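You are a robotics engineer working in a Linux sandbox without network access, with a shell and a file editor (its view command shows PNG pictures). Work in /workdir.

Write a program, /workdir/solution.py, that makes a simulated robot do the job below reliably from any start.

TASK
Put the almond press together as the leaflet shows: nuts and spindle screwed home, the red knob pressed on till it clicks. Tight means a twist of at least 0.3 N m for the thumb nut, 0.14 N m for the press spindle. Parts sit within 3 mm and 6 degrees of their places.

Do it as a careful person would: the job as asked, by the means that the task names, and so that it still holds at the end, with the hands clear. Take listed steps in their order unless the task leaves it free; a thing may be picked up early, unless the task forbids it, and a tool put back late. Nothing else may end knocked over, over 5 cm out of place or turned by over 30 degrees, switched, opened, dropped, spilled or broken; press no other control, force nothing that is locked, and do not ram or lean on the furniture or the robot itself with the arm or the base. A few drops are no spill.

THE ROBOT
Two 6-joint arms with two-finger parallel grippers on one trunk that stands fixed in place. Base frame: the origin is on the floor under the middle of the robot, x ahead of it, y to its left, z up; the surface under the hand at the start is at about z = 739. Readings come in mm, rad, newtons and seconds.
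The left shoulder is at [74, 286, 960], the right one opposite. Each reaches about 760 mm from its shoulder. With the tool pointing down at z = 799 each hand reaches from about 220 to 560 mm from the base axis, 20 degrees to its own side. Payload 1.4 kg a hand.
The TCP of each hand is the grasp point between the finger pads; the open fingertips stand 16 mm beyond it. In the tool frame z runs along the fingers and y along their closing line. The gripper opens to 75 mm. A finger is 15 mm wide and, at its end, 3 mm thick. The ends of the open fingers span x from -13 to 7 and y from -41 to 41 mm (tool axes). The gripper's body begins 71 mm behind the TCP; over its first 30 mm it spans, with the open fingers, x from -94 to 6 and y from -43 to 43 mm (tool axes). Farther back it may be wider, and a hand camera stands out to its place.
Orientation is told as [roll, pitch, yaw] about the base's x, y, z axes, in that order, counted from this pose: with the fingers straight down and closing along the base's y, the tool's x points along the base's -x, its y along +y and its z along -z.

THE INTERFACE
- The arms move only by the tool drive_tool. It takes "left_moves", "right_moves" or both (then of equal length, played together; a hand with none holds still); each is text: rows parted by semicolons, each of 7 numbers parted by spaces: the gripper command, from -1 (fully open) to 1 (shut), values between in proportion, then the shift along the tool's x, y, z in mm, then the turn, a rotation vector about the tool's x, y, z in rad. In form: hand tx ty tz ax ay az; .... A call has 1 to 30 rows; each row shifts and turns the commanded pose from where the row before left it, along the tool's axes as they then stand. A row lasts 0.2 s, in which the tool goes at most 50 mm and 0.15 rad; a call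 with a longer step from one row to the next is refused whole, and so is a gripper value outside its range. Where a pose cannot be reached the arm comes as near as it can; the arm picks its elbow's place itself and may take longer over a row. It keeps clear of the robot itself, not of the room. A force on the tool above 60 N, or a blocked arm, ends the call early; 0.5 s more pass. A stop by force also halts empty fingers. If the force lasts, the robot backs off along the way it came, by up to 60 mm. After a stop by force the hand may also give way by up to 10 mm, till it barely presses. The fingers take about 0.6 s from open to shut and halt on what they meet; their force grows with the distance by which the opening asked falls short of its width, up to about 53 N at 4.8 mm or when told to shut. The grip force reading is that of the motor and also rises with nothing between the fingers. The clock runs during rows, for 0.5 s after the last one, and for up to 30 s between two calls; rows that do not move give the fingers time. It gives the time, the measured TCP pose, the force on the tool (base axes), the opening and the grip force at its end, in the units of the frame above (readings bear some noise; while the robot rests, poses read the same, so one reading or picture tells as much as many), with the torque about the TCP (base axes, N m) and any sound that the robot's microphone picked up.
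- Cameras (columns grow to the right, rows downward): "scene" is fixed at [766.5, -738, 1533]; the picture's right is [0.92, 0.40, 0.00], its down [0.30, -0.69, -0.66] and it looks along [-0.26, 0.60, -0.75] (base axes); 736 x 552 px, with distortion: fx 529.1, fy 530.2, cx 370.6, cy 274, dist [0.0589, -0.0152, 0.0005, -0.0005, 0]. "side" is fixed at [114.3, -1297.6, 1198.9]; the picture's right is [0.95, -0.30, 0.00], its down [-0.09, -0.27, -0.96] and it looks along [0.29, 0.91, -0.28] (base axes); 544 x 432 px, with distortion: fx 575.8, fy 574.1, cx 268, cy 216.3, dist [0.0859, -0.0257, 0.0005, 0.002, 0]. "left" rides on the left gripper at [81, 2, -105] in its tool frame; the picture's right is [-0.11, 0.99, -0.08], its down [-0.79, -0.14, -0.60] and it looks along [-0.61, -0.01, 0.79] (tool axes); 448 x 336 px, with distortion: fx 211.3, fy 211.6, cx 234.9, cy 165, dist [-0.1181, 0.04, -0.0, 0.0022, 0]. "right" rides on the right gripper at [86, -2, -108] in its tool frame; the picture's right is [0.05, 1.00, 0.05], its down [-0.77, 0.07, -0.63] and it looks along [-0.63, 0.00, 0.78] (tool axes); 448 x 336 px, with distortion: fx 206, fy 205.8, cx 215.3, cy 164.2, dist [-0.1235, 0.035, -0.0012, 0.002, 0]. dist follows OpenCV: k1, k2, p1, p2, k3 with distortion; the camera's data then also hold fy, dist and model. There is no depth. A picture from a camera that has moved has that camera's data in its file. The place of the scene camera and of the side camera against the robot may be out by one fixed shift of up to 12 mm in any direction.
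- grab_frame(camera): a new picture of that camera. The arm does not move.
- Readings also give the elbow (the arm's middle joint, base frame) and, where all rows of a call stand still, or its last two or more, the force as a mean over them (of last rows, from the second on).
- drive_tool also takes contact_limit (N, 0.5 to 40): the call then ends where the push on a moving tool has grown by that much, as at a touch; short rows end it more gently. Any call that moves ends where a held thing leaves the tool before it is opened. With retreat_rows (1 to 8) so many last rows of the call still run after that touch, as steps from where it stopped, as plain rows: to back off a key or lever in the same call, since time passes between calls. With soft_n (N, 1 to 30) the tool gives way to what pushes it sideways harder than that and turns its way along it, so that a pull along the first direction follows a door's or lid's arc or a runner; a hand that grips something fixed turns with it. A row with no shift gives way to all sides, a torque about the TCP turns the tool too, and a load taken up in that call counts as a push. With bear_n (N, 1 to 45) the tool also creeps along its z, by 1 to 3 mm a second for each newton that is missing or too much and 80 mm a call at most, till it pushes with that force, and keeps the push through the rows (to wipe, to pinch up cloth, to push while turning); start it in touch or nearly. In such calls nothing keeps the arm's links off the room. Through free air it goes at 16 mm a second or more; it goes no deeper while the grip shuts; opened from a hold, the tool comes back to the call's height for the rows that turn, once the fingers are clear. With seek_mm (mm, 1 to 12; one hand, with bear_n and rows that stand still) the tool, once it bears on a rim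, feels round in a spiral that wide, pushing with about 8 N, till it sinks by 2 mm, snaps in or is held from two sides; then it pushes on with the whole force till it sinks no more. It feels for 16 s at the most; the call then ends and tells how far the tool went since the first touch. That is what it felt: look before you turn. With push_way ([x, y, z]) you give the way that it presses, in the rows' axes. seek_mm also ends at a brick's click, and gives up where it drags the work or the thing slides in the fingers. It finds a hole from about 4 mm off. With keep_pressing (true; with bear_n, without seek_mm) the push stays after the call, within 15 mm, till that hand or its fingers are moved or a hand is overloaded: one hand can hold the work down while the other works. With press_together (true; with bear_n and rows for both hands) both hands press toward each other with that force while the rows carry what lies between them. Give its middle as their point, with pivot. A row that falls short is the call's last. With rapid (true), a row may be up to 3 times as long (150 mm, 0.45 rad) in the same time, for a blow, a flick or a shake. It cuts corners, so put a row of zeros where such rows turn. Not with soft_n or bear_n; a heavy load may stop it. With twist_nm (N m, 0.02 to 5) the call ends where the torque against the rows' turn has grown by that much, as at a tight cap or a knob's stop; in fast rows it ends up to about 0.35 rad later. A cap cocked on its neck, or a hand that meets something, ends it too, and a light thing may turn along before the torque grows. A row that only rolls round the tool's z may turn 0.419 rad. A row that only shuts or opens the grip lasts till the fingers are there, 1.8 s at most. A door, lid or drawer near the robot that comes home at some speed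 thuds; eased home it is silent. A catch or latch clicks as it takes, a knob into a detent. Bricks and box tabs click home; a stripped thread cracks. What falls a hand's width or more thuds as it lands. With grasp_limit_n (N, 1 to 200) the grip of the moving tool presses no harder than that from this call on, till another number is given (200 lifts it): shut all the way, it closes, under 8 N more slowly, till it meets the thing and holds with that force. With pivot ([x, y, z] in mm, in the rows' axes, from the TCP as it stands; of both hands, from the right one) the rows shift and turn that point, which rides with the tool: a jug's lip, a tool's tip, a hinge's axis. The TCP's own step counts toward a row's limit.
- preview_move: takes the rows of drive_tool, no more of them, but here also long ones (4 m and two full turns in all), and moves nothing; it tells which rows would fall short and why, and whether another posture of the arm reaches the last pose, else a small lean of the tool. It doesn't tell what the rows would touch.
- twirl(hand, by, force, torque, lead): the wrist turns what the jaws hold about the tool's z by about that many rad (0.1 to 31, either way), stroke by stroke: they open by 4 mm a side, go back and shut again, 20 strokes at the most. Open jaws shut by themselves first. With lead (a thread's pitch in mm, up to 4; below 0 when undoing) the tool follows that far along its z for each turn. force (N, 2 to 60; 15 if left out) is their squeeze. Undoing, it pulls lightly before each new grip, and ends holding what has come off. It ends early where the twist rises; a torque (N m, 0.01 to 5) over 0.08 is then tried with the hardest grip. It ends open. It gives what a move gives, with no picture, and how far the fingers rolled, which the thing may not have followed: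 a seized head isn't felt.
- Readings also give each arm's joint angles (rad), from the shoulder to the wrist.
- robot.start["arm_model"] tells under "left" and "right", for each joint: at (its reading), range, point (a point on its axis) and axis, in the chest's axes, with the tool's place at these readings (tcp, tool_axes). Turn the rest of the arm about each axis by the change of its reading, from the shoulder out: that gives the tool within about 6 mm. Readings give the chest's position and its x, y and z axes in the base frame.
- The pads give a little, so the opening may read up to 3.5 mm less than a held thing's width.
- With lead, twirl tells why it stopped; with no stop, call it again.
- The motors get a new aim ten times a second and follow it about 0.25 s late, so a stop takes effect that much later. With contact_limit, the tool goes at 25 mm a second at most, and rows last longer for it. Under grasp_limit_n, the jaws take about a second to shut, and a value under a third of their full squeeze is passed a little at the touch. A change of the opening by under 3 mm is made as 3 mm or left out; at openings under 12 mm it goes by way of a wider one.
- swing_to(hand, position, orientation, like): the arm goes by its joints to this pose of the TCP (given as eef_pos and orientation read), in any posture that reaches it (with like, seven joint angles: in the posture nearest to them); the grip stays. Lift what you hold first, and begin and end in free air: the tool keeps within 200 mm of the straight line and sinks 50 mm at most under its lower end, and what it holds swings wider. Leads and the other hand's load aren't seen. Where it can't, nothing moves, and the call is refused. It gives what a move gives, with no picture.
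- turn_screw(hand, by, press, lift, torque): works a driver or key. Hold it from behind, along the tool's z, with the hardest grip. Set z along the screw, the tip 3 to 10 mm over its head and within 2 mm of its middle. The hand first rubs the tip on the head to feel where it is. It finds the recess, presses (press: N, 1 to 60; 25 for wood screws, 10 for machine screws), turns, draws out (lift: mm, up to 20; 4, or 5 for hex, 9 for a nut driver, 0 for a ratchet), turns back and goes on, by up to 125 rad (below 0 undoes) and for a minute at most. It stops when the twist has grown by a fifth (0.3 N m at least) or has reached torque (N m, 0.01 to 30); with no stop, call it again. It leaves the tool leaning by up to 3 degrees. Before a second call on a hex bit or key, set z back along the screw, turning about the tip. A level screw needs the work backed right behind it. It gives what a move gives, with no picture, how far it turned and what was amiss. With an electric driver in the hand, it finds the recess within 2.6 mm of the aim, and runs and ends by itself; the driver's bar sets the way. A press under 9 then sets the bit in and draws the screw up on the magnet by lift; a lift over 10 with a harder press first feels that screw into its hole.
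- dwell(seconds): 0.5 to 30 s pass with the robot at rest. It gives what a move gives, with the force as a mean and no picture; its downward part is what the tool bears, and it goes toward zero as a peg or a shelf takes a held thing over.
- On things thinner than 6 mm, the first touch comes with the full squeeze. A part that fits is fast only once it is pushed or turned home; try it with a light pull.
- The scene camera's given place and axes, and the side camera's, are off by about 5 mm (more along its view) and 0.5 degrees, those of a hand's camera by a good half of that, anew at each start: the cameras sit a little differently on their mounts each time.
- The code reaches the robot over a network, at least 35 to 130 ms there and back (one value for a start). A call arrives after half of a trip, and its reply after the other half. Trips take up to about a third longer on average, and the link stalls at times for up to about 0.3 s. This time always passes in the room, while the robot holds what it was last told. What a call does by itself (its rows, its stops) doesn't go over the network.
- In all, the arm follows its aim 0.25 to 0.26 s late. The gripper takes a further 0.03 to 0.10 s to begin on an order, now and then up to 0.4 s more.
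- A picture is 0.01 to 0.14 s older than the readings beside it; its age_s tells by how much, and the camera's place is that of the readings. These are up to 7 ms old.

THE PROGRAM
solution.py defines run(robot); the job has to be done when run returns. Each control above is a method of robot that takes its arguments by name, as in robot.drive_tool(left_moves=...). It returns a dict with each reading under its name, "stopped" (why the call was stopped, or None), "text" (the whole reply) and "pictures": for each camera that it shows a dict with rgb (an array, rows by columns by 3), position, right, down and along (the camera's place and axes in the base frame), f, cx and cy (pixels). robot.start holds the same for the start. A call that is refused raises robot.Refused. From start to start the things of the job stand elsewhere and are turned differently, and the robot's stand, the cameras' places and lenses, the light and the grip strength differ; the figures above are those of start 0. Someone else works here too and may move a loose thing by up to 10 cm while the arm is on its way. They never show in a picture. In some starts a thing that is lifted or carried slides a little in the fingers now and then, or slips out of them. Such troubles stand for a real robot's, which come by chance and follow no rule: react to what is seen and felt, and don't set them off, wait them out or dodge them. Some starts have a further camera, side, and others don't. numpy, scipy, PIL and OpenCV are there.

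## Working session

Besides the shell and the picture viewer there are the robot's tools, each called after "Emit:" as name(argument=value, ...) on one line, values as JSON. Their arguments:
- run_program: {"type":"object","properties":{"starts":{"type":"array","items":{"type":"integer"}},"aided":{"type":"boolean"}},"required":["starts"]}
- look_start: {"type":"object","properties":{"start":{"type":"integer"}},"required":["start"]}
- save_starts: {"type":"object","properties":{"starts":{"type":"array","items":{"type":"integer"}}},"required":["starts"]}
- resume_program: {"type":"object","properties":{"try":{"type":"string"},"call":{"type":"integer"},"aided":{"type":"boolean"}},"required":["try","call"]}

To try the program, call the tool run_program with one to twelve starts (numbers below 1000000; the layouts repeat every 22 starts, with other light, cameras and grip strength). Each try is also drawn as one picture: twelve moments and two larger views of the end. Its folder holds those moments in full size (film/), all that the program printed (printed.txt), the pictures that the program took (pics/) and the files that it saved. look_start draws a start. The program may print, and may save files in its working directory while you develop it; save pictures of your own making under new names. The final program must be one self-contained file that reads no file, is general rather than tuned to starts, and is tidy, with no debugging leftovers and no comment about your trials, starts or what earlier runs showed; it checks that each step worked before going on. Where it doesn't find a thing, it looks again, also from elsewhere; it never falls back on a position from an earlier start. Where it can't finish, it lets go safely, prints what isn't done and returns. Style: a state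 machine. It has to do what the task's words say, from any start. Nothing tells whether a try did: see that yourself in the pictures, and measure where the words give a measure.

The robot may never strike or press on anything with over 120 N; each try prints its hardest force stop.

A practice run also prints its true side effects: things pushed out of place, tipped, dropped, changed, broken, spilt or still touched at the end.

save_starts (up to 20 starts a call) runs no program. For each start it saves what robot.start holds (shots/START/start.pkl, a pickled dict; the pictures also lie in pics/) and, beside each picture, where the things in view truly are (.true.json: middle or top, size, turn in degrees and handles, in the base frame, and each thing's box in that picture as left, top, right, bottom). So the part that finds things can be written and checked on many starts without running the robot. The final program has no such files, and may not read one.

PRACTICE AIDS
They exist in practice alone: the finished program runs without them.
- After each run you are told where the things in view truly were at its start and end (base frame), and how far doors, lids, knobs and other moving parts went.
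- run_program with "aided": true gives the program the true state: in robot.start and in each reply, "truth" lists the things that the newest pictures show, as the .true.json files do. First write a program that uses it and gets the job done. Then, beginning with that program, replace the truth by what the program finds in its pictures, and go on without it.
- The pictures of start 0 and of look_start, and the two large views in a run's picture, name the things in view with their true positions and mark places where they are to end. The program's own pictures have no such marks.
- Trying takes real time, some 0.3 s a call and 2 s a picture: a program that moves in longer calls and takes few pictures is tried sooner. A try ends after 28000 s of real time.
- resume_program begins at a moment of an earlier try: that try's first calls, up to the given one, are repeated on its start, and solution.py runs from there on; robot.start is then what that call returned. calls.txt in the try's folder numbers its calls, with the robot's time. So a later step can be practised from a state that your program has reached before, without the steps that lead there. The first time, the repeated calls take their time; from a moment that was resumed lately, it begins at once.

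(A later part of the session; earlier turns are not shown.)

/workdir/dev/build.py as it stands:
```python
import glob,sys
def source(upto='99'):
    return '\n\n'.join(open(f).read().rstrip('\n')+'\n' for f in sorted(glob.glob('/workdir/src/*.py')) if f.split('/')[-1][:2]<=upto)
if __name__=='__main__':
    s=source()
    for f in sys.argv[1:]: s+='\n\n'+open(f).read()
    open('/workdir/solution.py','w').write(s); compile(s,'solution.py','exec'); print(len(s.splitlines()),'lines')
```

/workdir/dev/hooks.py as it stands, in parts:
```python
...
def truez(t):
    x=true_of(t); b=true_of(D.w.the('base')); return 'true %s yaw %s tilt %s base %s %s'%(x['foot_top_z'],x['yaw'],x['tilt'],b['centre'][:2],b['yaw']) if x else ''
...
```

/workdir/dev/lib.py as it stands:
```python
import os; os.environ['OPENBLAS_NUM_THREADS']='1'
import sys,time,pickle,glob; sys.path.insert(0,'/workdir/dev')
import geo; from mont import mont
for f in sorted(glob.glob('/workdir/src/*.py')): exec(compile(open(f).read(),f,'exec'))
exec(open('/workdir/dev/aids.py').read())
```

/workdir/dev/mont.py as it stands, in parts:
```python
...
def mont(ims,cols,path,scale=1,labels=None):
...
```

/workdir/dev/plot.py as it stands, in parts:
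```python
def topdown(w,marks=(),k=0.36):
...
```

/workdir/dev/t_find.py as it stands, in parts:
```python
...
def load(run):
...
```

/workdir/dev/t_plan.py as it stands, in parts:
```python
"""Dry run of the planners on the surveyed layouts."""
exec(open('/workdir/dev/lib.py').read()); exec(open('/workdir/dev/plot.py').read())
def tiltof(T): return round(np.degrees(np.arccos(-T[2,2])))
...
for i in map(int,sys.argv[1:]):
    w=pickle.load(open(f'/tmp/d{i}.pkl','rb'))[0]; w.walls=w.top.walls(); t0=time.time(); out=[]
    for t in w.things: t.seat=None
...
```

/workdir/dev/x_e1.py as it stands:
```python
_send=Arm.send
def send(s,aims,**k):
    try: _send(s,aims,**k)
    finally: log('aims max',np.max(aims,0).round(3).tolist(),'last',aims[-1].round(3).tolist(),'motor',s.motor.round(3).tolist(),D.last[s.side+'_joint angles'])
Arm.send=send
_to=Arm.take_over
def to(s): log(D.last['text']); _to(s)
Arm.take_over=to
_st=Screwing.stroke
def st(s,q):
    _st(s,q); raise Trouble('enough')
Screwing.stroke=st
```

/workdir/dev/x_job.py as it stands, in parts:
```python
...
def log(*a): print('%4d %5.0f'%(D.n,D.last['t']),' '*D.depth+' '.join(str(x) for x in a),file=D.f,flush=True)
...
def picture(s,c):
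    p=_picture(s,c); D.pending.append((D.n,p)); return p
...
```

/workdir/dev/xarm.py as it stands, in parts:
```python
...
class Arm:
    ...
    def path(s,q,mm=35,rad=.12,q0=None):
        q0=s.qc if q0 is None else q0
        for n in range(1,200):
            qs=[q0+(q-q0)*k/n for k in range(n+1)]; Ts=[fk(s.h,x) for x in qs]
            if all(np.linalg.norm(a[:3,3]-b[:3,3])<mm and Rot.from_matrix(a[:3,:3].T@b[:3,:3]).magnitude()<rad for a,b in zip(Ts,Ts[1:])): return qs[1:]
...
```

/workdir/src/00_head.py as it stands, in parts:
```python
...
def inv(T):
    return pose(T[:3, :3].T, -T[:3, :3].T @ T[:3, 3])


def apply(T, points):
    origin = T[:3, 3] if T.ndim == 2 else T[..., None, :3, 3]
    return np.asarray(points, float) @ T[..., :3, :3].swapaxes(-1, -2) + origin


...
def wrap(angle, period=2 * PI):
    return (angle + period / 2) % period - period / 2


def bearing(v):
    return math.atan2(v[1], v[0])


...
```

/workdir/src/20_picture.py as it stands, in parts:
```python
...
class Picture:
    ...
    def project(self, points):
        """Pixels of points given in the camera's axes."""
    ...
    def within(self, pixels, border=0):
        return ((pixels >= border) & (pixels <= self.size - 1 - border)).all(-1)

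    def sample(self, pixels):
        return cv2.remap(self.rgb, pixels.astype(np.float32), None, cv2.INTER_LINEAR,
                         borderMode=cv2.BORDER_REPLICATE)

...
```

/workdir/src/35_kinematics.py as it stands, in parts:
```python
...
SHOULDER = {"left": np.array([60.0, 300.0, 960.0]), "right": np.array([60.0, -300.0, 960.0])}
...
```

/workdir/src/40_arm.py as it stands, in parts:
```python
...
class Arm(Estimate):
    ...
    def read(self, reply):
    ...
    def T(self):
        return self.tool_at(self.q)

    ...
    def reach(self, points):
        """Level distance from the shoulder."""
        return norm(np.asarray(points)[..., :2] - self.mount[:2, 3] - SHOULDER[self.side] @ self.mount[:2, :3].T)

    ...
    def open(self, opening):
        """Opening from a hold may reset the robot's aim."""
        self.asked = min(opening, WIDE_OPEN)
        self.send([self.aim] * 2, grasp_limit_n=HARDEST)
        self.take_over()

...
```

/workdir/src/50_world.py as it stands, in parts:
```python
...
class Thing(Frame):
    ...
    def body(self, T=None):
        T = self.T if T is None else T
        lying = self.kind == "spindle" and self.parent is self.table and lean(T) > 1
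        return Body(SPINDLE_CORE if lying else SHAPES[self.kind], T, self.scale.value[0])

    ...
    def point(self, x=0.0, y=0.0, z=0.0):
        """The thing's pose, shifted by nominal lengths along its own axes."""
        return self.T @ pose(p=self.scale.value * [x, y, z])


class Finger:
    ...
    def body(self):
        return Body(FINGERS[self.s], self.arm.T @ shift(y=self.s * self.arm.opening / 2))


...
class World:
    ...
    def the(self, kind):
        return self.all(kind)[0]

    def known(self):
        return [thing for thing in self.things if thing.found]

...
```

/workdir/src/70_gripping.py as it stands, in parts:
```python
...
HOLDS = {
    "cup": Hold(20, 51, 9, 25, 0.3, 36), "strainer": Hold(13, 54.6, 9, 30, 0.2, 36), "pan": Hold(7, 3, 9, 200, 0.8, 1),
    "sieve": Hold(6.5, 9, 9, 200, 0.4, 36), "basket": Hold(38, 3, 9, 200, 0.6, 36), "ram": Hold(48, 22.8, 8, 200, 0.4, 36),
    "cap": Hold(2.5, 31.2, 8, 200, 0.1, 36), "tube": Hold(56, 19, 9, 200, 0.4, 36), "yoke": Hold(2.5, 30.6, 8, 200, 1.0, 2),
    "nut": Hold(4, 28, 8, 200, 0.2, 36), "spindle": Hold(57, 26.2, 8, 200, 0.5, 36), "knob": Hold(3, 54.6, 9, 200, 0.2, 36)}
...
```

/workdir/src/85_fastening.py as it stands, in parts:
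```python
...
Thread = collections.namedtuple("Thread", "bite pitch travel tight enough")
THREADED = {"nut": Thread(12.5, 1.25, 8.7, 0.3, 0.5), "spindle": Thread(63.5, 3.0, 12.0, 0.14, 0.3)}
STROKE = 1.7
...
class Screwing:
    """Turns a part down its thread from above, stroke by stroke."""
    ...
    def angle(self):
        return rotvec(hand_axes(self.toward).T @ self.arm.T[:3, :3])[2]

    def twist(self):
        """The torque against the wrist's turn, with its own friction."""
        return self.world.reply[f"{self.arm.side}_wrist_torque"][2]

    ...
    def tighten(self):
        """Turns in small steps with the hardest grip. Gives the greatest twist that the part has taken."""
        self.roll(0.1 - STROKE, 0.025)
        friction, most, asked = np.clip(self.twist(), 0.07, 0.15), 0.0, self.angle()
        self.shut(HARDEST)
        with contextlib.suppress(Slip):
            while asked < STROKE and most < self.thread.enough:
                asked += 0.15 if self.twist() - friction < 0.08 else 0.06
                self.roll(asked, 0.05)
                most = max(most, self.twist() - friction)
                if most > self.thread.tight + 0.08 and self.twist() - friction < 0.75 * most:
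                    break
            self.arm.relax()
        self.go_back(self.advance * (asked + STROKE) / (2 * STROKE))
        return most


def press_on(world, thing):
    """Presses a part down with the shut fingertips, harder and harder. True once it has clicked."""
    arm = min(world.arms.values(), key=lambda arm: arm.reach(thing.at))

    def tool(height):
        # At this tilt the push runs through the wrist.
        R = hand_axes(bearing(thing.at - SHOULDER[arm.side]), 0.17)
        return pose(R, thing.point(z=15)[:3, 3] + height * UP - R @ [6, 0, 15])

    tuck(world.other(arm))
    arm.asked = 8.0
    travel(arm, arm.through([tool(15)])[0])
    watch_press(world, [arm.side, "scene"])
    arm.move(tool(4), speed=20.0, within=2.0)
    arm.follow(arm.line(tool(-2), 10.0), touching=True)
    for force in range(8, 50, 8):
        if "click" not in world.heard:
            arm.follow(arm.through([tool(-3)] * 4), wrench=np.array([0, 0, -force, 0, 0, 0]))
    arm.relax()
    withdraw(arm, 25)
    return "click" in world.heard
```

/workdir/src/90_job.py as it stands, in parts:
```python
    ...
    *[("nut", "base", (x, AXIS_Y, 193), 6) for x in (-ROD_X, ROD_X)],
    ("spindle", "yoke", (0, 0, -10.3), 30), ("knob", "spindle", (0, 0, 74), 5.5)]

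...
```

View /workdir/v/a.png

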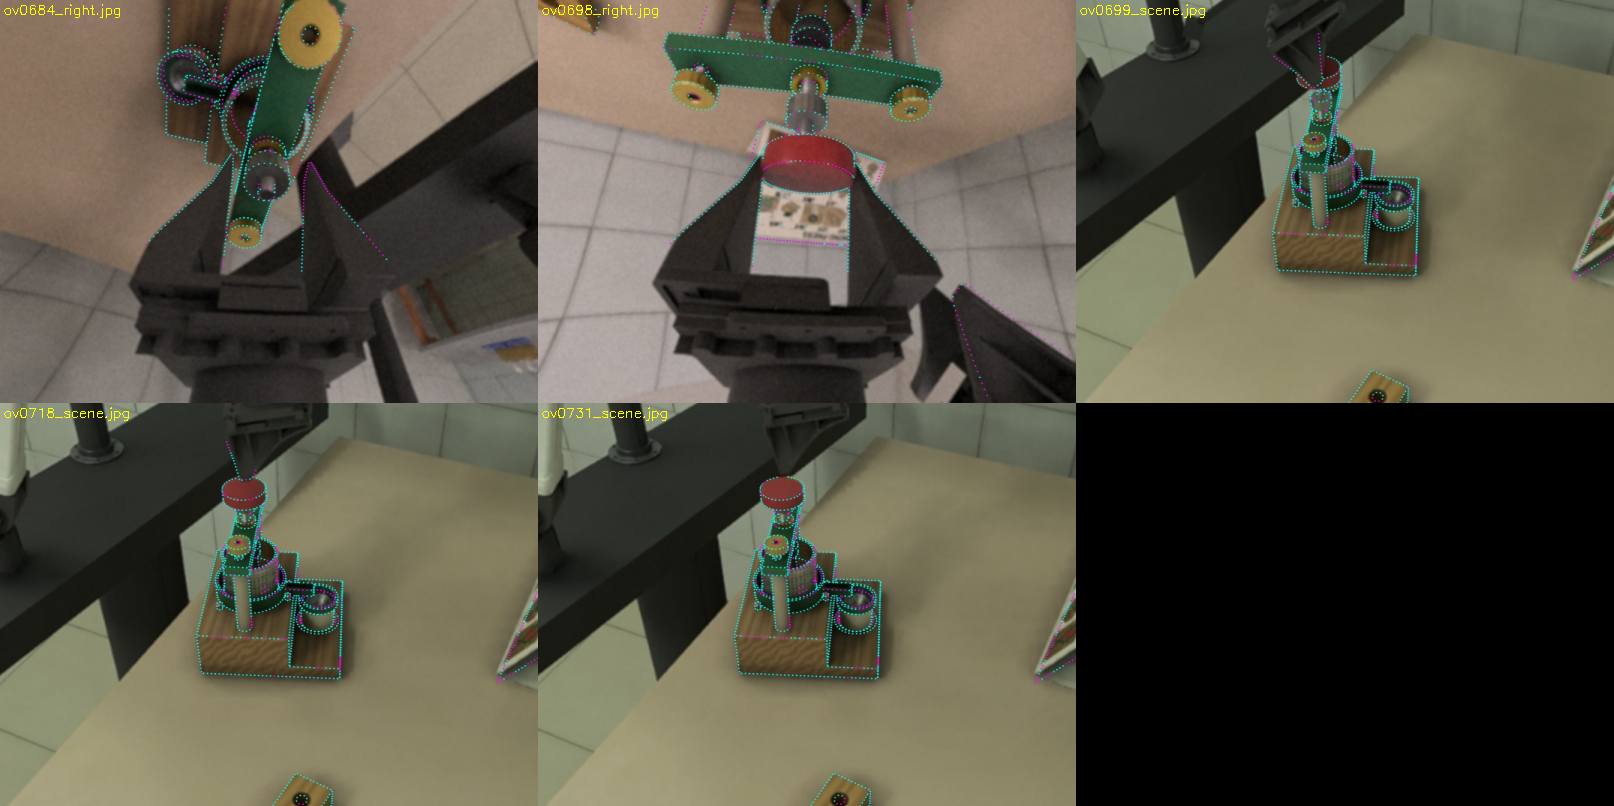

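```bash
cd /workdir
python3 - <<'E'
import sys; sys.path.insert(0,'dev'); from ed import sub
sub('src/85_fastening.py','Thread(63.5, 3.0, 12.0, 0.14, 0.3)','Thread(63.5, 3.0, 8.0, 0.14, 0.9)')
sub('src/85_fastening.py','asked += 0.15 if self.twist() - friction < 0.08 else 0.06','asked += 0.05 if self.twist() - friction < 0.08 else 0.02')
sub('src/85_fastening.py','"click" not in','"snap" not in')
sub('src/85_fastening.py','"click" in','"snap" in')
open('dev/x_e1.py','w').write('''
_roll=Screwing.roll
def roll(s,end,step=0.125,sink=0.0):
    _roll(s,end,step,sink)
    if step==0.05:
        if s.twist()>0.16: s.world.picture('right')
        log('roll %.3f %.3f tw %.2f op %.1f'%(end,s.angle(),s.twist(),s.arm.opening),truez(s.thing))
Screwing.roll=roll
def stop_at(job): return job.state.__name__=='tick_off'
''')
E
python3 dev/build.py dev/x_job.py dev/x_e1.py
```

```text
2308 lines
```

Emit:
resume_program(try="019_start28", call=615, aided=true)

```text
start 28: the program ran to its end; ended at 1642 s after 193 calls; force stops 0; side effects: the hand isn't clear of ap spindle; picture: runs/021_start28/film.png
truly, at the start (base frame, mm): press base middle [478.0, -173.0, 841.0], turned 127.0 degrees; catch cup middle [481.0, 237.0, 758.0], turned -57.0 degrees; cup strainer middle [565.0, 2.0, 752.0], turned 59.0 degrees; drip pan middle [332.0, 109.0, 751.0], turned 13.0 degrees; sieve plate middle [325.0, 290.0, 749.0], turned -169.0 degrees; pulp basket middle [482.0, 110.0, 768.0], turned -165.0 degrees; press ram middle [620.0, 137.0, 772.0], turned -65.0 degrees; thrust cap middle [392.0, -374.0, 746.0], turned -10.0 degrees; press yoke middle [464.0, -473.0, 749.0], turned 101.0 degrees; spacer tube middle [586.0, -366.0, 795.0], turned 20.0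 degrees; spacer tube middle [588.0, -430.0, 795.0], turned 163.0 degrees; press spindle middle [364.0, -485.0, 750.0], turned -67.0 degrees; press knob middle [660.0, -296.0, 747.0], turned -90.0 degrees; thumb nut middle [379.0, -530.0, 747.0], turned 102.0 degrees; thumb nut middle [302.0, -390.0, 747.0], turned -47.0 degrees; spindle holder middle [588.0, -430.0, 754.0], turned -89.0 degrees
truly, at the end (base frame, mm): press base middle [386.0, -112.0, 841.0], turned 118.0 degrees; catch cup middle [441.0, -84.0, 779.0], turned -20.0 degrees; cup strainer middle [442.0, -83.0, 795.0], turned 87.0 degrees; drip pan middle [375.0, -117.0, 824.0], turned 118.0 degrees; sieve plate middle [357.0, -128.0, 827.0], turned -169.0 degrees; pulp basket middle [357.0, -127.0, 851.0], turned 153.0 degrees; press ram middle [357.0, -128.0, 855.0], turned -98.0 degrees; thrust cap middle [356.0, -128.0, 886.0], turned 28.0 degrees; press yoke middle [355.0, -128.0, 926.0], turned -62.0 degrees; spacer tube middle [319.0, -60.0, 864.0], turned 62.0 degrees; spacer tube middle [391.0, -195.0, 864.0], turned 178.0 degrees; press spindle middle [355.0, -128.0, 937.0], turned 130.0 degrees; press knob middle [660.0, -296.0, 747.0], turned -90.0 degrees; thumb nut middle [319.0, -61.0, 938.0], turned 29.0 degrees; thumb nut middle [392.0, -196.0, 946.0], turned 28.0 degrees
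```

```bash
cd /workdir && grep -v "measure\|seat off\|File\|\^\|track" runs/021_start28/dev.log | cut -c1-110 | awk '!/roll/ || $7>0.13'
```

```text
 615  1365 RESUME /workdir/ck/1365.1_433_86_1110_365_-133_1014.pkl 1365.1_433_86_1110_365_-133_1014
 615  1365 == screw spindle (ck 615) cpu 1
 629  1402 < stroke left 2.9 true [904.0, 985.0] yaw -67.0 tilt 0 base [386.0, -112.0] 118.0
 635  1420 < stroke left 1.5 true [902.0, 984.0] yaw 102.0 tilt 0 base [386.0, -112.0] 118.0
 641  1438 < stroke left 0.3 true [900.0, 982.0] yaw -92.0 tilt 0 base [386.0, -112.0] 118.0
 647  1457 < stroke left -1.5 true [899.0, 980.0] yaw 77.0 tilt 0 base [386.0, -112.0] 118.0
 672  1489  roll -0.461 -0.477 tw 0.15 op 26.5 true [898.0, 980.0] yaw 13.0 tilt 0 base [386.0, -112.0] 118.0
 721  1553 < tighten 0.08 left -2.8 true [897.0, 979.0] yaw -113.0 tilt 0 base [386.0, -112.0] 118.0
721 0.02 0.09 0.07 0.07 0.07 0.07 0.08 0.08 0.08 0.08 0.05 0.05 0.05 0.05 0.11 0.11 0.11 0.11 0.07 0.07 0.07 0
 757  1599  roll 0.093 0.076 tw 0.16 op 26.2 true [896.0, 978.0] yaw 151.0 tilt 0 base [386.0, -112.0] 118.0
 758  1600  roll 0.113 0.097 tw 0.16 op 26.2 true [896.0, 978.0] yaw 150.0 tilt 0 base [386.0, -112.0] 118.0
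 760  1602  roll 0.183 0.160 tw 0.15 op 26.2 true [896.0, 978.0] yaw 146.0 tilt 0 base [386.0, -112.0] 118.0
 762  1604  roll 0.233 0.209 tw 0.21 op 26.2 true [896.0, 978.0] yaw 143.0 tilt 0 base [386.0, -112.0] 118.0
 764  1605  roll 0.253 0.231 tw 0.19 op 26.2 true [896.0, 978.0] yaw 142.0 tilt 0 base [386.0, -112.0] 118.0
 765  1606  roll 0.273 0.246 tw 0.15 op 26.2 true [896.0, 978.0] yaw 141.0 tilt 0 base [386.0, -112.0] 118.0
 767  1608  roll 0.323 0.292 tw 0.20 op 26.2 true [896.0, 978.0] yaw 138.0 tilt 0 base [386.0, -112.0] 118.0
 769  1609  roll 0.343 0.321 tw 0.23 op 26.2 true [896.0, 978.0] yaw 137.0 tilt 0 base [386.0, -112.0] 118.0
 771  1610  roll 0.363 0.339 tw 0.18 op 26.2 true [896.0, 978.0] yaw 136.0 tilt 0 base [386.0, -112.0] 118.0
 773  1612  roll 0.383 0.355 tw 0.21 op 26.2 true [896.0, 978.0] yaw 135.0 tilt 0 base [386.0, -112.0] 118.0
 775  1613  roll 0.403 0.380 tw 0.22 op 26.2 true [896.0, 978.0] yaw 133.0 tilt 0 base [386.0, -112.0] 118.0
 777  1614  roll 0.423 0.396 tw 0.19 op 26.2 true [896.0, 978.0] yaw 133.0 tilt 0 base [386.0, -112.0] 118.0
 779  1616  roll 0.443 0.412 tw 0.22 op 26.2 true [896.0, 978.0] yaw 132.0 tilt 0 base [386.0, -112.0] 118.0
 781  1617  roll 0.463 0.438 tw 0.19 op 26.2 true [896.0, 978.0] yaw 130.0 tilt 0 base [386.0, -112.0] 118.0
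 783  1618  roll 0.483 0.447 tw 0.28 op 26.2 true [896.0, 978.0] yaw 130.0 tilt 0 base [386.0, -112.0] 118.0
 785  1620  roll 0.503 0.451 tw 0.45 op 26.2 true [896.0, 978.0] yaw 130.0 tilt 0 base [386.0, -112.0] 118.0
 787  1621  roll 0.523 0.462 tw 0.52 op 26.2 true [896.0, 978.0] yaw 130.0 tilt 0 base [386.0, -112.0] 118.0
 789  1623  roll 0.543 0.474 tw 0.61 op 26.2 true [896.0, 978.0] yaw 130.0 tilt 0 base [386.0, -112.0] 118.0
 791  1624  roll 0.563 0.492 tw 0.68 op 26.2 true [896.0, 978.0] yaw 130.0 tilt 0 base [386.0, -112.0] 118.0
 793  1626  roll 0.583 0.504 tw 0.72 op 26.2 true [896.0, 978.0] yaw 130.0 tilt 0 base [386.0, -112.0] 118.0
 795  1627  roll 0.603 0.524 tw 0.61 op 26.2 true [896.0, 978.0] yaw 130.0 tilt 0 base [386.0, -112.0] 118.0
 797  1629  roll 0.623 0.552 tw 0.58 op 26.2 true [896.0, 978.0] yaw 130.0 tilt 0 base [386.0, -112.0] 118.0
 799  1630  roll 0.643 0.575 tw 0.54 op 26.5 true [896.0, 978.0] yaw 130.0 tilt 0 base [386.0, -112.0] 118.0
 804  1639 < tighten 0.65 left -3.7 true [896.0, 978.0] yaw 130.0 tilt 0 base [386.0, -112.0] 118.0
804 0.04 0.09 0.11 0.11 0.11 0.11 0.12 0.12 0.12 0.12 0.09 0.09 0.09 0.09 0.08 0.08 0.08 0.08 0.12 0.12 0.12 0
 805  1642 == tick_off spindle (ck 805) cpu 10
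 808  1642 END
```

```bash
cd /workdir
python3 - <<'E'
import sys; sys.path.insert(0,'dev'); from ed import sub
sub('src/85_fastening.py','Thread(63.5, 3.0, 8.0, 0.14, 0.9)','Thread(63.5, 3.0, 9.5, 0.14, 0.3)')
sub('src/85_fastening.py','asked += 0.05 if self.twist() - friction < 0.08 else 0.02','asked += 0.05 if self.twist() - friction > 0.06 or asked < 0.25 - STROKE else 0.15')
sub('src/90_job.py','("knob", "spindle", (0, 0, 74), 5.5)','("knob", "spindle", (0, 0, 70.3), 9.3)')
E
ls /tmp/d*.pkl | wc -l; time (python3 dev/t_plan.py 0 1 2 3 4 5 6 7 8 9 10 11 12 13 14 15 16 17 18 19)
```

```text
20
0 16s ~cup site [ 365. -125.] l34:2.4 l7:4.8 r34:2.8 r7:4.1 cup:r12/0.4 strainer:l10/0.7 pan:>l>r20/0.6 sieve:l28/1.0 basket:l28/0.6 ram:l35/0.8 cap:r41/1.6 tube:r28/0.8 tube:r20/0.6 yoke:r0/0.5 nut:r28/0.7 nut:r10/0.4 spindle:RAKE knob:r10/0.3
1 4s site [ 440. -215.] l7:5.2 r34:2.2 r7:4.1 cup:r0/0.9 strainer:r41/1.3 pan:r12/1.1 sieve:l41/1.1 basket:r41/1.1 ram:r41/1.1 cap:r10/0.5 tube:r28/0.8 tube:r28/0.7 yoke:r0/0.7 nut:r10/0.6 nut:r10/0.7 spindle:r36/1.4 knob:r20/0.9
2 14s site [ 380. -140.] l34:3.2 l7:4.5 r34:2.6 r7:4.1 cup:r10/0.5 strainer:r10/0.6 pan:>l>r35/1.0 sieve:r20/0.7 basket:l28/0.6 ram:l35/0.9 cap:r10/0.5 tube:r20/0.7 tube:r20/0.5 yoke:r0/0.8 nut:l46/1.8 nut:r20/0.5 spindle:RAKE knob:r10/0.3
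3 23s ~pan ~basket ~ram ~nut site [365. 190.] l34:2.4 l7:5.0 r7:4.4 cup:l28/0.8 strainer:l10/0.5 pan:l12/1.2 sieve:r28/1.5 basket:l10/0.4 ram:l35/1.3 cap:r35/1.5 tube:l62/2.2 tube:r35/0.9 yoke:RAKE nut:l20/0.5 nut:r28/0.6 spindle:r50/1.0 knob:l10/0.3
4 15s ~sieve ~knob site [290.  85.] l34:2.4 l7:4.4 r34:3.0 r7:4.6 cup:l10/0.8 strainer:l10/0.8 pan:l20/1.8 sieve:l10/0.5 basket:l12/0.3 ram:l10/0.4 cap:r10/0.5 tube:r35/1.0 tube:r20/0.6 yoke:r20/0.4 nut:r28/0.7 nut:l20/0.8 spindle:RAKE knob:r20/0.5
5 10s ~yoke ~nut site [ 365. -125.] l34:3.7 l7:4.8 r34:2.5 r7:4.1 cup:l28/0.8 strainer:r10/0.7 pan:r28/1.0 sieve:r46/2.0 basket:l28/0.6 ram:l20/0.4 cap:r10/0.6 tube:r20/0.6 tube:r20/0.6 yoke:r10/0.3 nut:r10/0.4 nut:l20/0.5 spindle:r50/1.1 knob:l28/0.5
6 4s site [ 395. -125.] l7:4.6 r34:2.2 r7:4.2 cup:l12/1.4 strainer:r35/1.2 pan:r12/1.1 sieve:l28/1.0 basket:l28/0.5 ram:l35/0.8 cap:r10/0.5 tube:r28/0.8 tube:r28/0.7 yoke:r0/0.7 nut:r10/0.4 nut:r10/0.6 spindle:r54/2.3 knob:r35/0.9
7 13s ~nut site [ 380. -185.] l34:2.2 l7:4.8 r34:2.8 r7:4.2 cup:l20/0.5 strainer:l20/0.7 pan:r10/0.6 sieve:r28/1.2 basket: ram:l46/1.4 cap:r10/0.5 tube:r28/0.8 tube:r28/0.7 yoke:r10/0.3 nut:r12/1.0 nut:l46/1.4 spindle:RAKE knob:RAKE
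8 11s ~pan ~spindle site [335. 160.] l34:2.3 l7:4.4 r7:5.5 cup:l10/0.3 strainer:l12/0.6 pan:l10/1.0 sieve:l10/0.5 basket:l10/0.3 ram:l10/0.4 cap:l28/0.7 tube:r35/0.9 tube:l35/0.9 yoke:r28/1.1 nut:l0/0.5 nut:l12/0.4 spindle:l36/1.3 knob:r35/0.7
9 0s TROUBLE there is no place for the base within reach
10 15s ~cup ~pan site [350. 205.] l34:2.2 l7:4.4 r7:4.7 cup:l10/0.4 strainer:l41/1.8 pan:l10/1.2 sieve:l10/0.5 basket:l10/0.3 ram:l28/0.6 cap:r35/1.3 tube:l54/1.9 tube:r35/0.9 yoke:l20/0.9 nut:l10/0.4 nut:l10/0.5 spindle:>r>r50/1.0 knob:r46/1.3
11 20s ~cup ~nut site [ 380. -200.] l34:5.4 l7:4.7 r34:2.2 r7:4.3 cup:r10/0.4 strainer:r35/1.1 pan:>l>r28/1.5 sieve:r10/0.5 basket:l41/1.0 ram:r54/1.7 cap:r10/0.5 tube:r46/1.3 tube:r46/1.5 yoke:r10/0.9 nut:r10/0.4 nut:r10/0.4 spindle:>r>r56/1.0 knob:r28/0.6
12 18s ~strainer ~pan site [380. 250.] l34:2.2 l7:4.3 r34:5.6 r7:4.8 cup:l20/0.9 strainer:l10/0.6 pan:l12/0.9 sieve:l41/1.3 basket:l28/0.7 ram:l10/0.4 cap:>r>l10/0.5 tube:l46/1.3 tube:r46/1.5 yoke:l35/1.5 nut:l10/0.5 nut:l10/0.4 spindle:RAKE knob:l10/0.3
13 17s ~cup ~cap ~yoke ~nut site [320. 130.] l34:2.6 l7:4.2 r7:6.4 cup:r10/0.5 strainer:l12/0.9 pan:l12/1.2 sieve:r20/0.6 basket:l12/0.3 ram:l0/0.5 cap:l10/0.5 tube:r41/1.1 tube:l46/1.3 yoke:r41/1.3 nut:l10/0.4 nut:l10/0.4 spindle:l36/1.4 knob:l10/0.3
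14 0s TROUBLE there is no place for the base within reach
15 20s ~cup ~pan ~nut ~nut site [365. 205.] l34:2.6 l7:4.3 r34:2.3 r7:5.0 cup:l10/0.6 strainer:l20/1.0 pan:l12/1.4 sieve:l20/0.6 basket:l12/0.3 ram:l28/0.6 cap:l12/0.7 tube:l28/0.8 tube:l46/1.3 yoke:RAKE nut:l10/0.4 nut:l10/0.4 spindle:r56/1.5 knob:l28/0.5
16 28s ~pan ~ram ~knob ~nut site [350. 160.] l7:4.8 r34:2.4 r7:4.6 cup:r10/0.7 strainer:RAKE pan:l12/0.7 sieve:r28/0.9 basket:l10/0.3 ram:r35/0.9 cap:r35/1.0 tube:r54/1.9 tube:r35/0.9 yoke:r46/2.0 nut:r46/1.4 nut:l10/0.4 spindle:RAKE knob:l10/0.3
17 21s ~cup ~pan ~nut site [380. 250.] l34:2.4 l7:4.2 r34:2.9 r7:5.9 cup:l10/0.6 strainer:l10/0.8 pan:l10/0.7 sieve:l35/1.1 basket:l10/0.3 ram:l28/0.6 cap:l10/0.6 tube:l41/1.1 tube:l54/1.7 yoke:RAKE nut:l10/0.4 nut:l10/0.4 spindle:r62/1.4 knob:>r>l10/0.3
18 10s ~strainer site [305. -35.] l34:2.4 l7:4.3 r34:2.6 r7:4.1 cup:r0/0.7 strainer:r10/0.6 pan:r35/0.9 sieve:l10/0.6 basket:r10/0.3 ram:l10/0.4 cap:r20/0.6 tube:r35/0.9 tube:r35/0.9 yoke:r10/0.6 nut:r10/0.4 nut:r10/0.4 spindle:r50/1.4 knob:r10/0.3
19 8s ~yoke site [350. 160.] l34:2.5 l7:4.3 r7:4.9 cup:l10/0.6 strainer:r35/1.2 pan:l12/1.0 sieve:l10/0.5 basket:l20/0.4 ram:l10/0.4 cap:l10/0.5 tube:l35/1.0 tube:l28/0.7 yoke:r35/0.7 nut:r41/1.1 nut:r20/0.5 spindle:RAKE knob:l10/0.3
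real	4m32.631s
user	4m6.441s
sys	0m23.560s
```

```bash
cd /workdir && cat > /tmp/a.py <<'E'
exec(open('/workdir/dev/lib.py').read()); exec(open('/workdir/dev/plot.py').read())
ims=[]
for i in (0,2,3,4,7,9,12,14,15,16,17,19):
    w=pickle.load(open(f'/tmp/d{i}.pkl','rb'))[0]
    im=topdown(w,[],.33); cv2.putText(im,str(i),(5,20),0,.7,(255,0,0),2); ims.append(im)
    s=''
    for t in w.known():
        r=[a.reach(t.body().middle if t.kind!='spindle' else t.point(z=62)[:3,3]) for a in w.arms.values()]
        if (min(r)>600 or t.kind=='spindle') and t.kind in HOLDS:
            a=list(w.arms.values())[int(np.argmin(r))]
            s+=' %s %.0f/%.0f'%(t.kind,*r)
            if t.kind in('spindle','yoke'): s+=' (%s)'%','.join('%.0f'%np.degrees(wrap(bearing(t.T[:3,2 if t.kind=='spindle' else 0])-bearing(t.at-SHOULDER[a.side]))) for a in w.arms.values())
    print(i,s)
mont(ims,3,'/workdir/v/a.png')
E
python3 /tmp/a.py
```

```text
0  cap 977/642 spindle 741/608 (118,67)
2  spindle 862/611 (-30,-77)
3  yoke 843/607 (127,82) spindle 645/241 (79,7)
4  spindle 760/652 (91,41)
7  spindle 868/641 (-38,-85) knob 937/689
9  cup 631/832 spindle 731/417 (-55,-114) nut 657/945
12  sieve 645/697 spindle 757/699 (-66,-115)
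14  tube 675/621 spindle 687/692 (-89,-139)
15  yoke 784/685 (145,98) spindle 552/362 (-34,-117)
16  strainer 1032/679 spindle 830/573 (-35,-85)
17  sieve 605/1085 yoke 759/724 (136,89) spindle 586/387 (17,-66)
19  spindle 740/751 (-45,-93)
```

View /workdir/v/a.png

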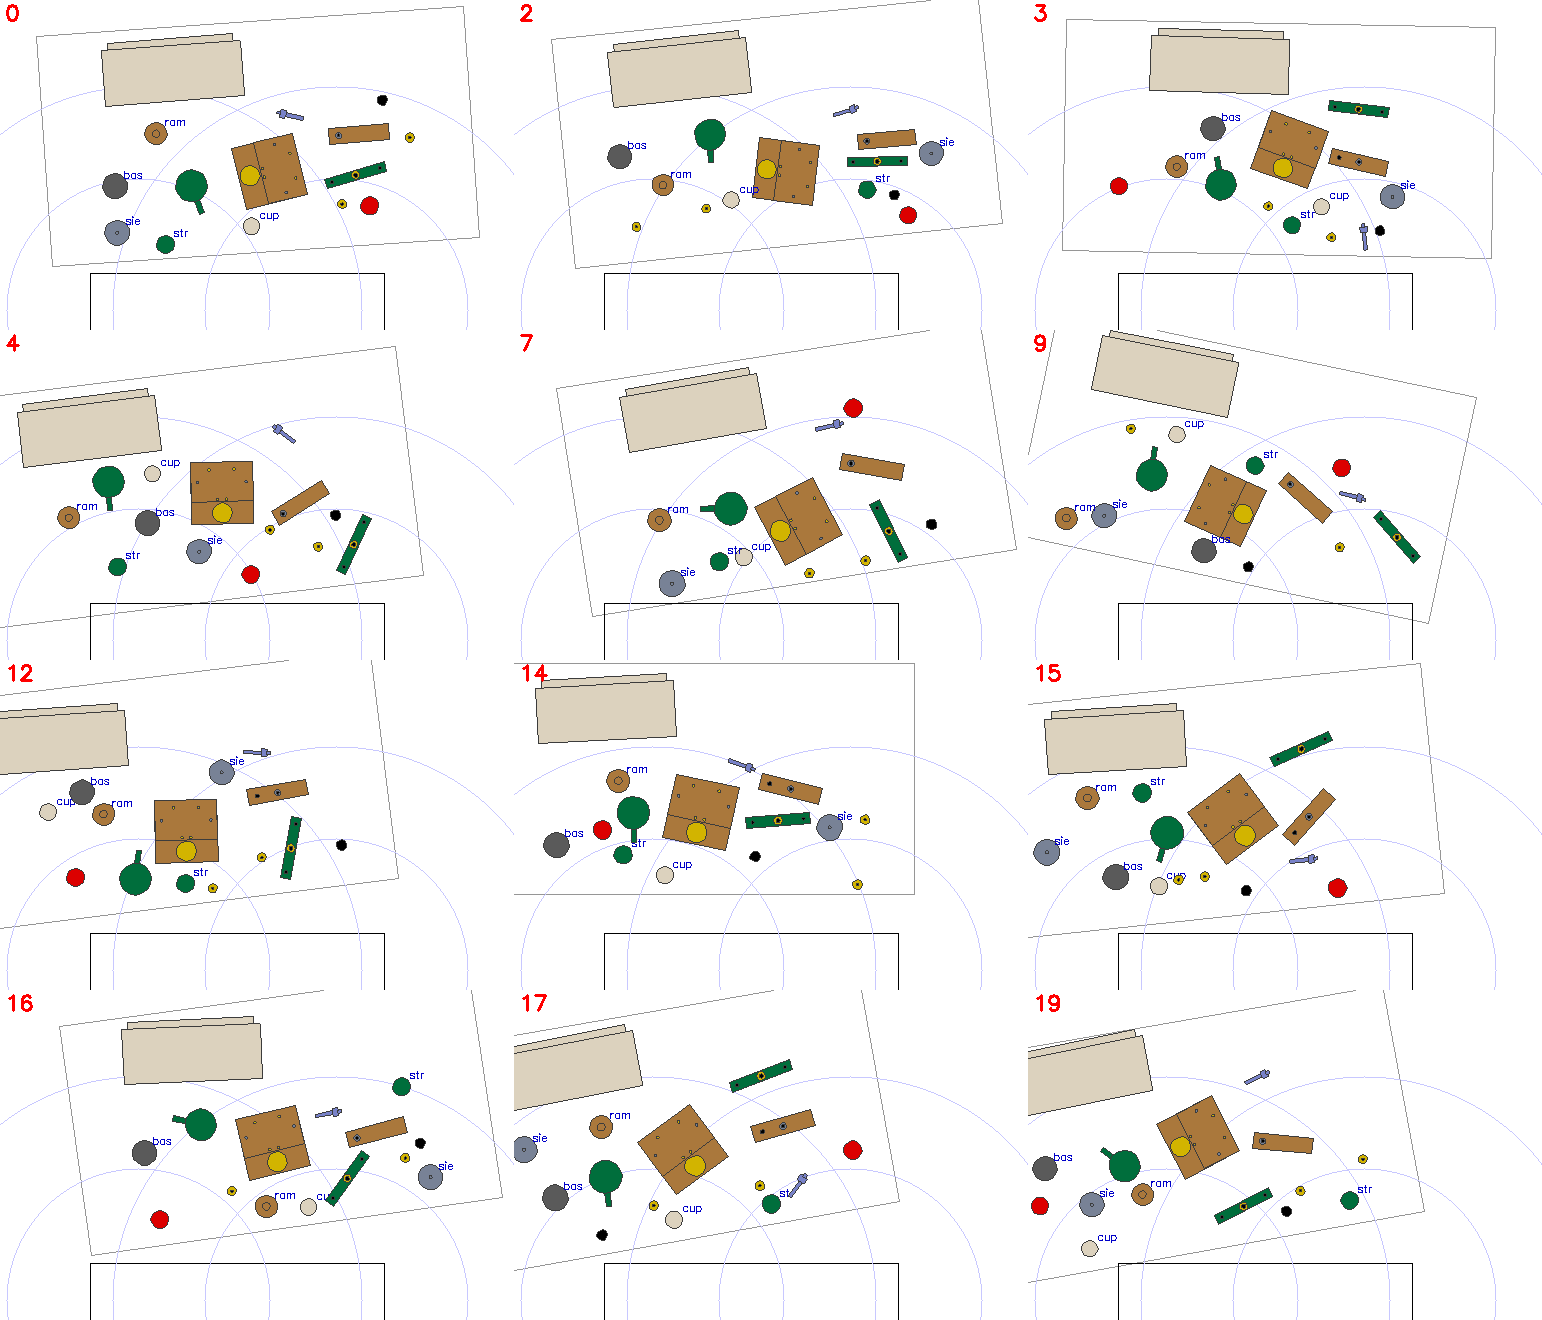

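Emit:
save_starts(starts=[220,221,222,223,224,225,226,227,228,229,230,231,232,233,234,235,236,237,238,239])

```text
shots/220: start.pkl, pics/000_scene.true.json, pics/000_right.true.json, pics/000_left.true.json, pics/000_side.true.json
shots/221: start.pkl, pics/000_scene.true.json, pics/000_right.true.json, pics/000_left.true.json, pics/000_side.true.json
shots/222: start.pkl, pics/000_scene.true.json, pics/000_right.true.json, pics/000_left.true.json, pics/000_side.true.json
shots/223: start.pkl, pics/000_scene.true.json, pics/000_right.true.json, pics/000_left.true.json, pics/000_side.true.json
shots/224: start.pkl, pics/000_scene.true.json, pics/000_right.true.json, pics/000_left.true.json, pics/000_side.true.json
shots/225: start.pkl, pics/000_scene.true.json, pics/000_right.true.json, pics/000_left.true.json, pics/000_side.true.json
shots/226: start.pkl, pics/000_scene.true.json, pics/000_right.true.json, pics/000_left.true.json, pics/000_side.true.json
shots/227: start.pkl, pics/000_scene.true.json, pics/000_right.true.json, pics/000_left.true.json, pics/000_side.true.json
shots/228: start.pkl, pics/000_scene.true.json, pics/000_right.true.json, pics/000_left.true.json, pics/000_side.true.json
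shots/229: start.pkl, pics/000_scene.true.json, pics/000_right.true.json, pics/000_left.true.json, pics/000_side.true.json
shots/230: start.pkl, pics/000_scene.true.json, pics/000_right.true.json, pics/000_left.true.json, pics/000_side.true.json
shots/231: start.pkl, pics/000_scene.true.json, pics/000_right.true.json, pics/000_left.true.json, pics/000_side.true.json
shots/232: start.pkl, pics/000_scene.true.json, pics/000_right.true.json, pics/000_left.true.json, pics/000_side.true.json
shots/233: start.pkl, pics/000_scene.true.json, pics/000_right.true.json, pics/000_left.true.json, pics/000_side.true.json
shots/234: start.pkl, pics/000_scene.true.json, pics/000_right.true.json, pics/000_left.true.json, pics/000_side.true.json
shots/235: start.pkl, pics/000_scene.true.json, pics/000_right.true.json, pics/000_left.true.json, pics/000_side.true.json
shots/236: start.pkl, pics/000_scene.true.json, pics/000_right.true.json, pics/000_left.true.json, pics/000_side.true.json
shots/237: start.pkl, pics/000_scene.true.json, pics/000_right.true.json, pics/000_left.true.json, pics/000_side.true.json
shots/238: start.pkl, pics/000_scene.true.json, pics/000_right.true.json, pics/000_left.true.json, pics/000_side.true.json
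shots/239: start.pkl, pics/000_scene.true.json, pics/000_right.true.json, pics/000_left.true.json, pics/000_side.true.json
```

```bash
cd /workdir && python3 - <<'E'
import glob,json,collections,math
def load(n):
    d={}
    for f in glob.glob(f'shots/{n}/**/*.true.json',recursive=True):
        j=json.load(open(f)); j=j if isinstance(j,list) else j.get('things',j)
        for t in j: d[(t['name'],tuple(t['centre']))]=t
    return list(d.values())
c=collections.Counter()
for n in range(20):
    a,b=load(n),load(220+n)
    for t in a+b:
        if t['tilt']: c[t['name'],t['tilt']]+=1
    s=''
    for t in b:
        o=[x for x in a if x['name']==t['name']]
        if o:
            d=min(math.dist(x['centre'][:2],t['centre'][:2]) for x in o)
            if d>8: s+=' %s %.0f'%(t['name'],d)
    print(n,len(a),len(b),s)
print(c)
E
```

```text
0 16 16 
1 16 15 
2 16 16 
3 16 16 
4 16 16 
5 16 16 
6 16 16 
7 16 16 
8 15 15 
9 16 16 
10 16 16 
11 15 15 
12 16 16 
13 16 15 
14 15 15  press spindle 10
15 16 16 
16 16 16 
17 15 15 
18 15 16 
19 16 16 
Counter({('press spindle', 82): 40})
```

```bash
cd /workdir && cat > /tmp/a.py <<'E'
exec(open('/workdir/dev/lib.py').read())
ims=[]
for i in range(20):
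    w,views,_=pickle.load(open(f'/tmp/d{i}.pkl','rb'))
    L=w.the('leaflet'); u,v=np.meshgrid(np.linspace(-210,210,320),np.linspace(1,0,240))
    P=apply(L.T,L.scale.value*np.dstack([u,163*v,266*v]))
    best=None
    for vw in views:
        if vw.picture.camera not in('left','right'): continue
        px=vw.picture.project(apply(inv(vw.camera),P)); ins=vw.picture.within(px).mean()
        a=cv2.contourArea(np.float32([px[0,0],px[0,-1],px[-1,-1],px[-1,0]]))*ins**6 if ins>.5 else 0
        if a<1e5 and (best is None or a>best[0]): best=(a,vw,px)
    ims.append(np.clip(best[1].picture.sample(np.ascontiguousarray(best[2]))*1.3-12,0,255).astype('uint8'))
mont(ims,5,'/workdir/v/a.png')
E
python3 /tmp/a.py
```

```text
(no output)
```

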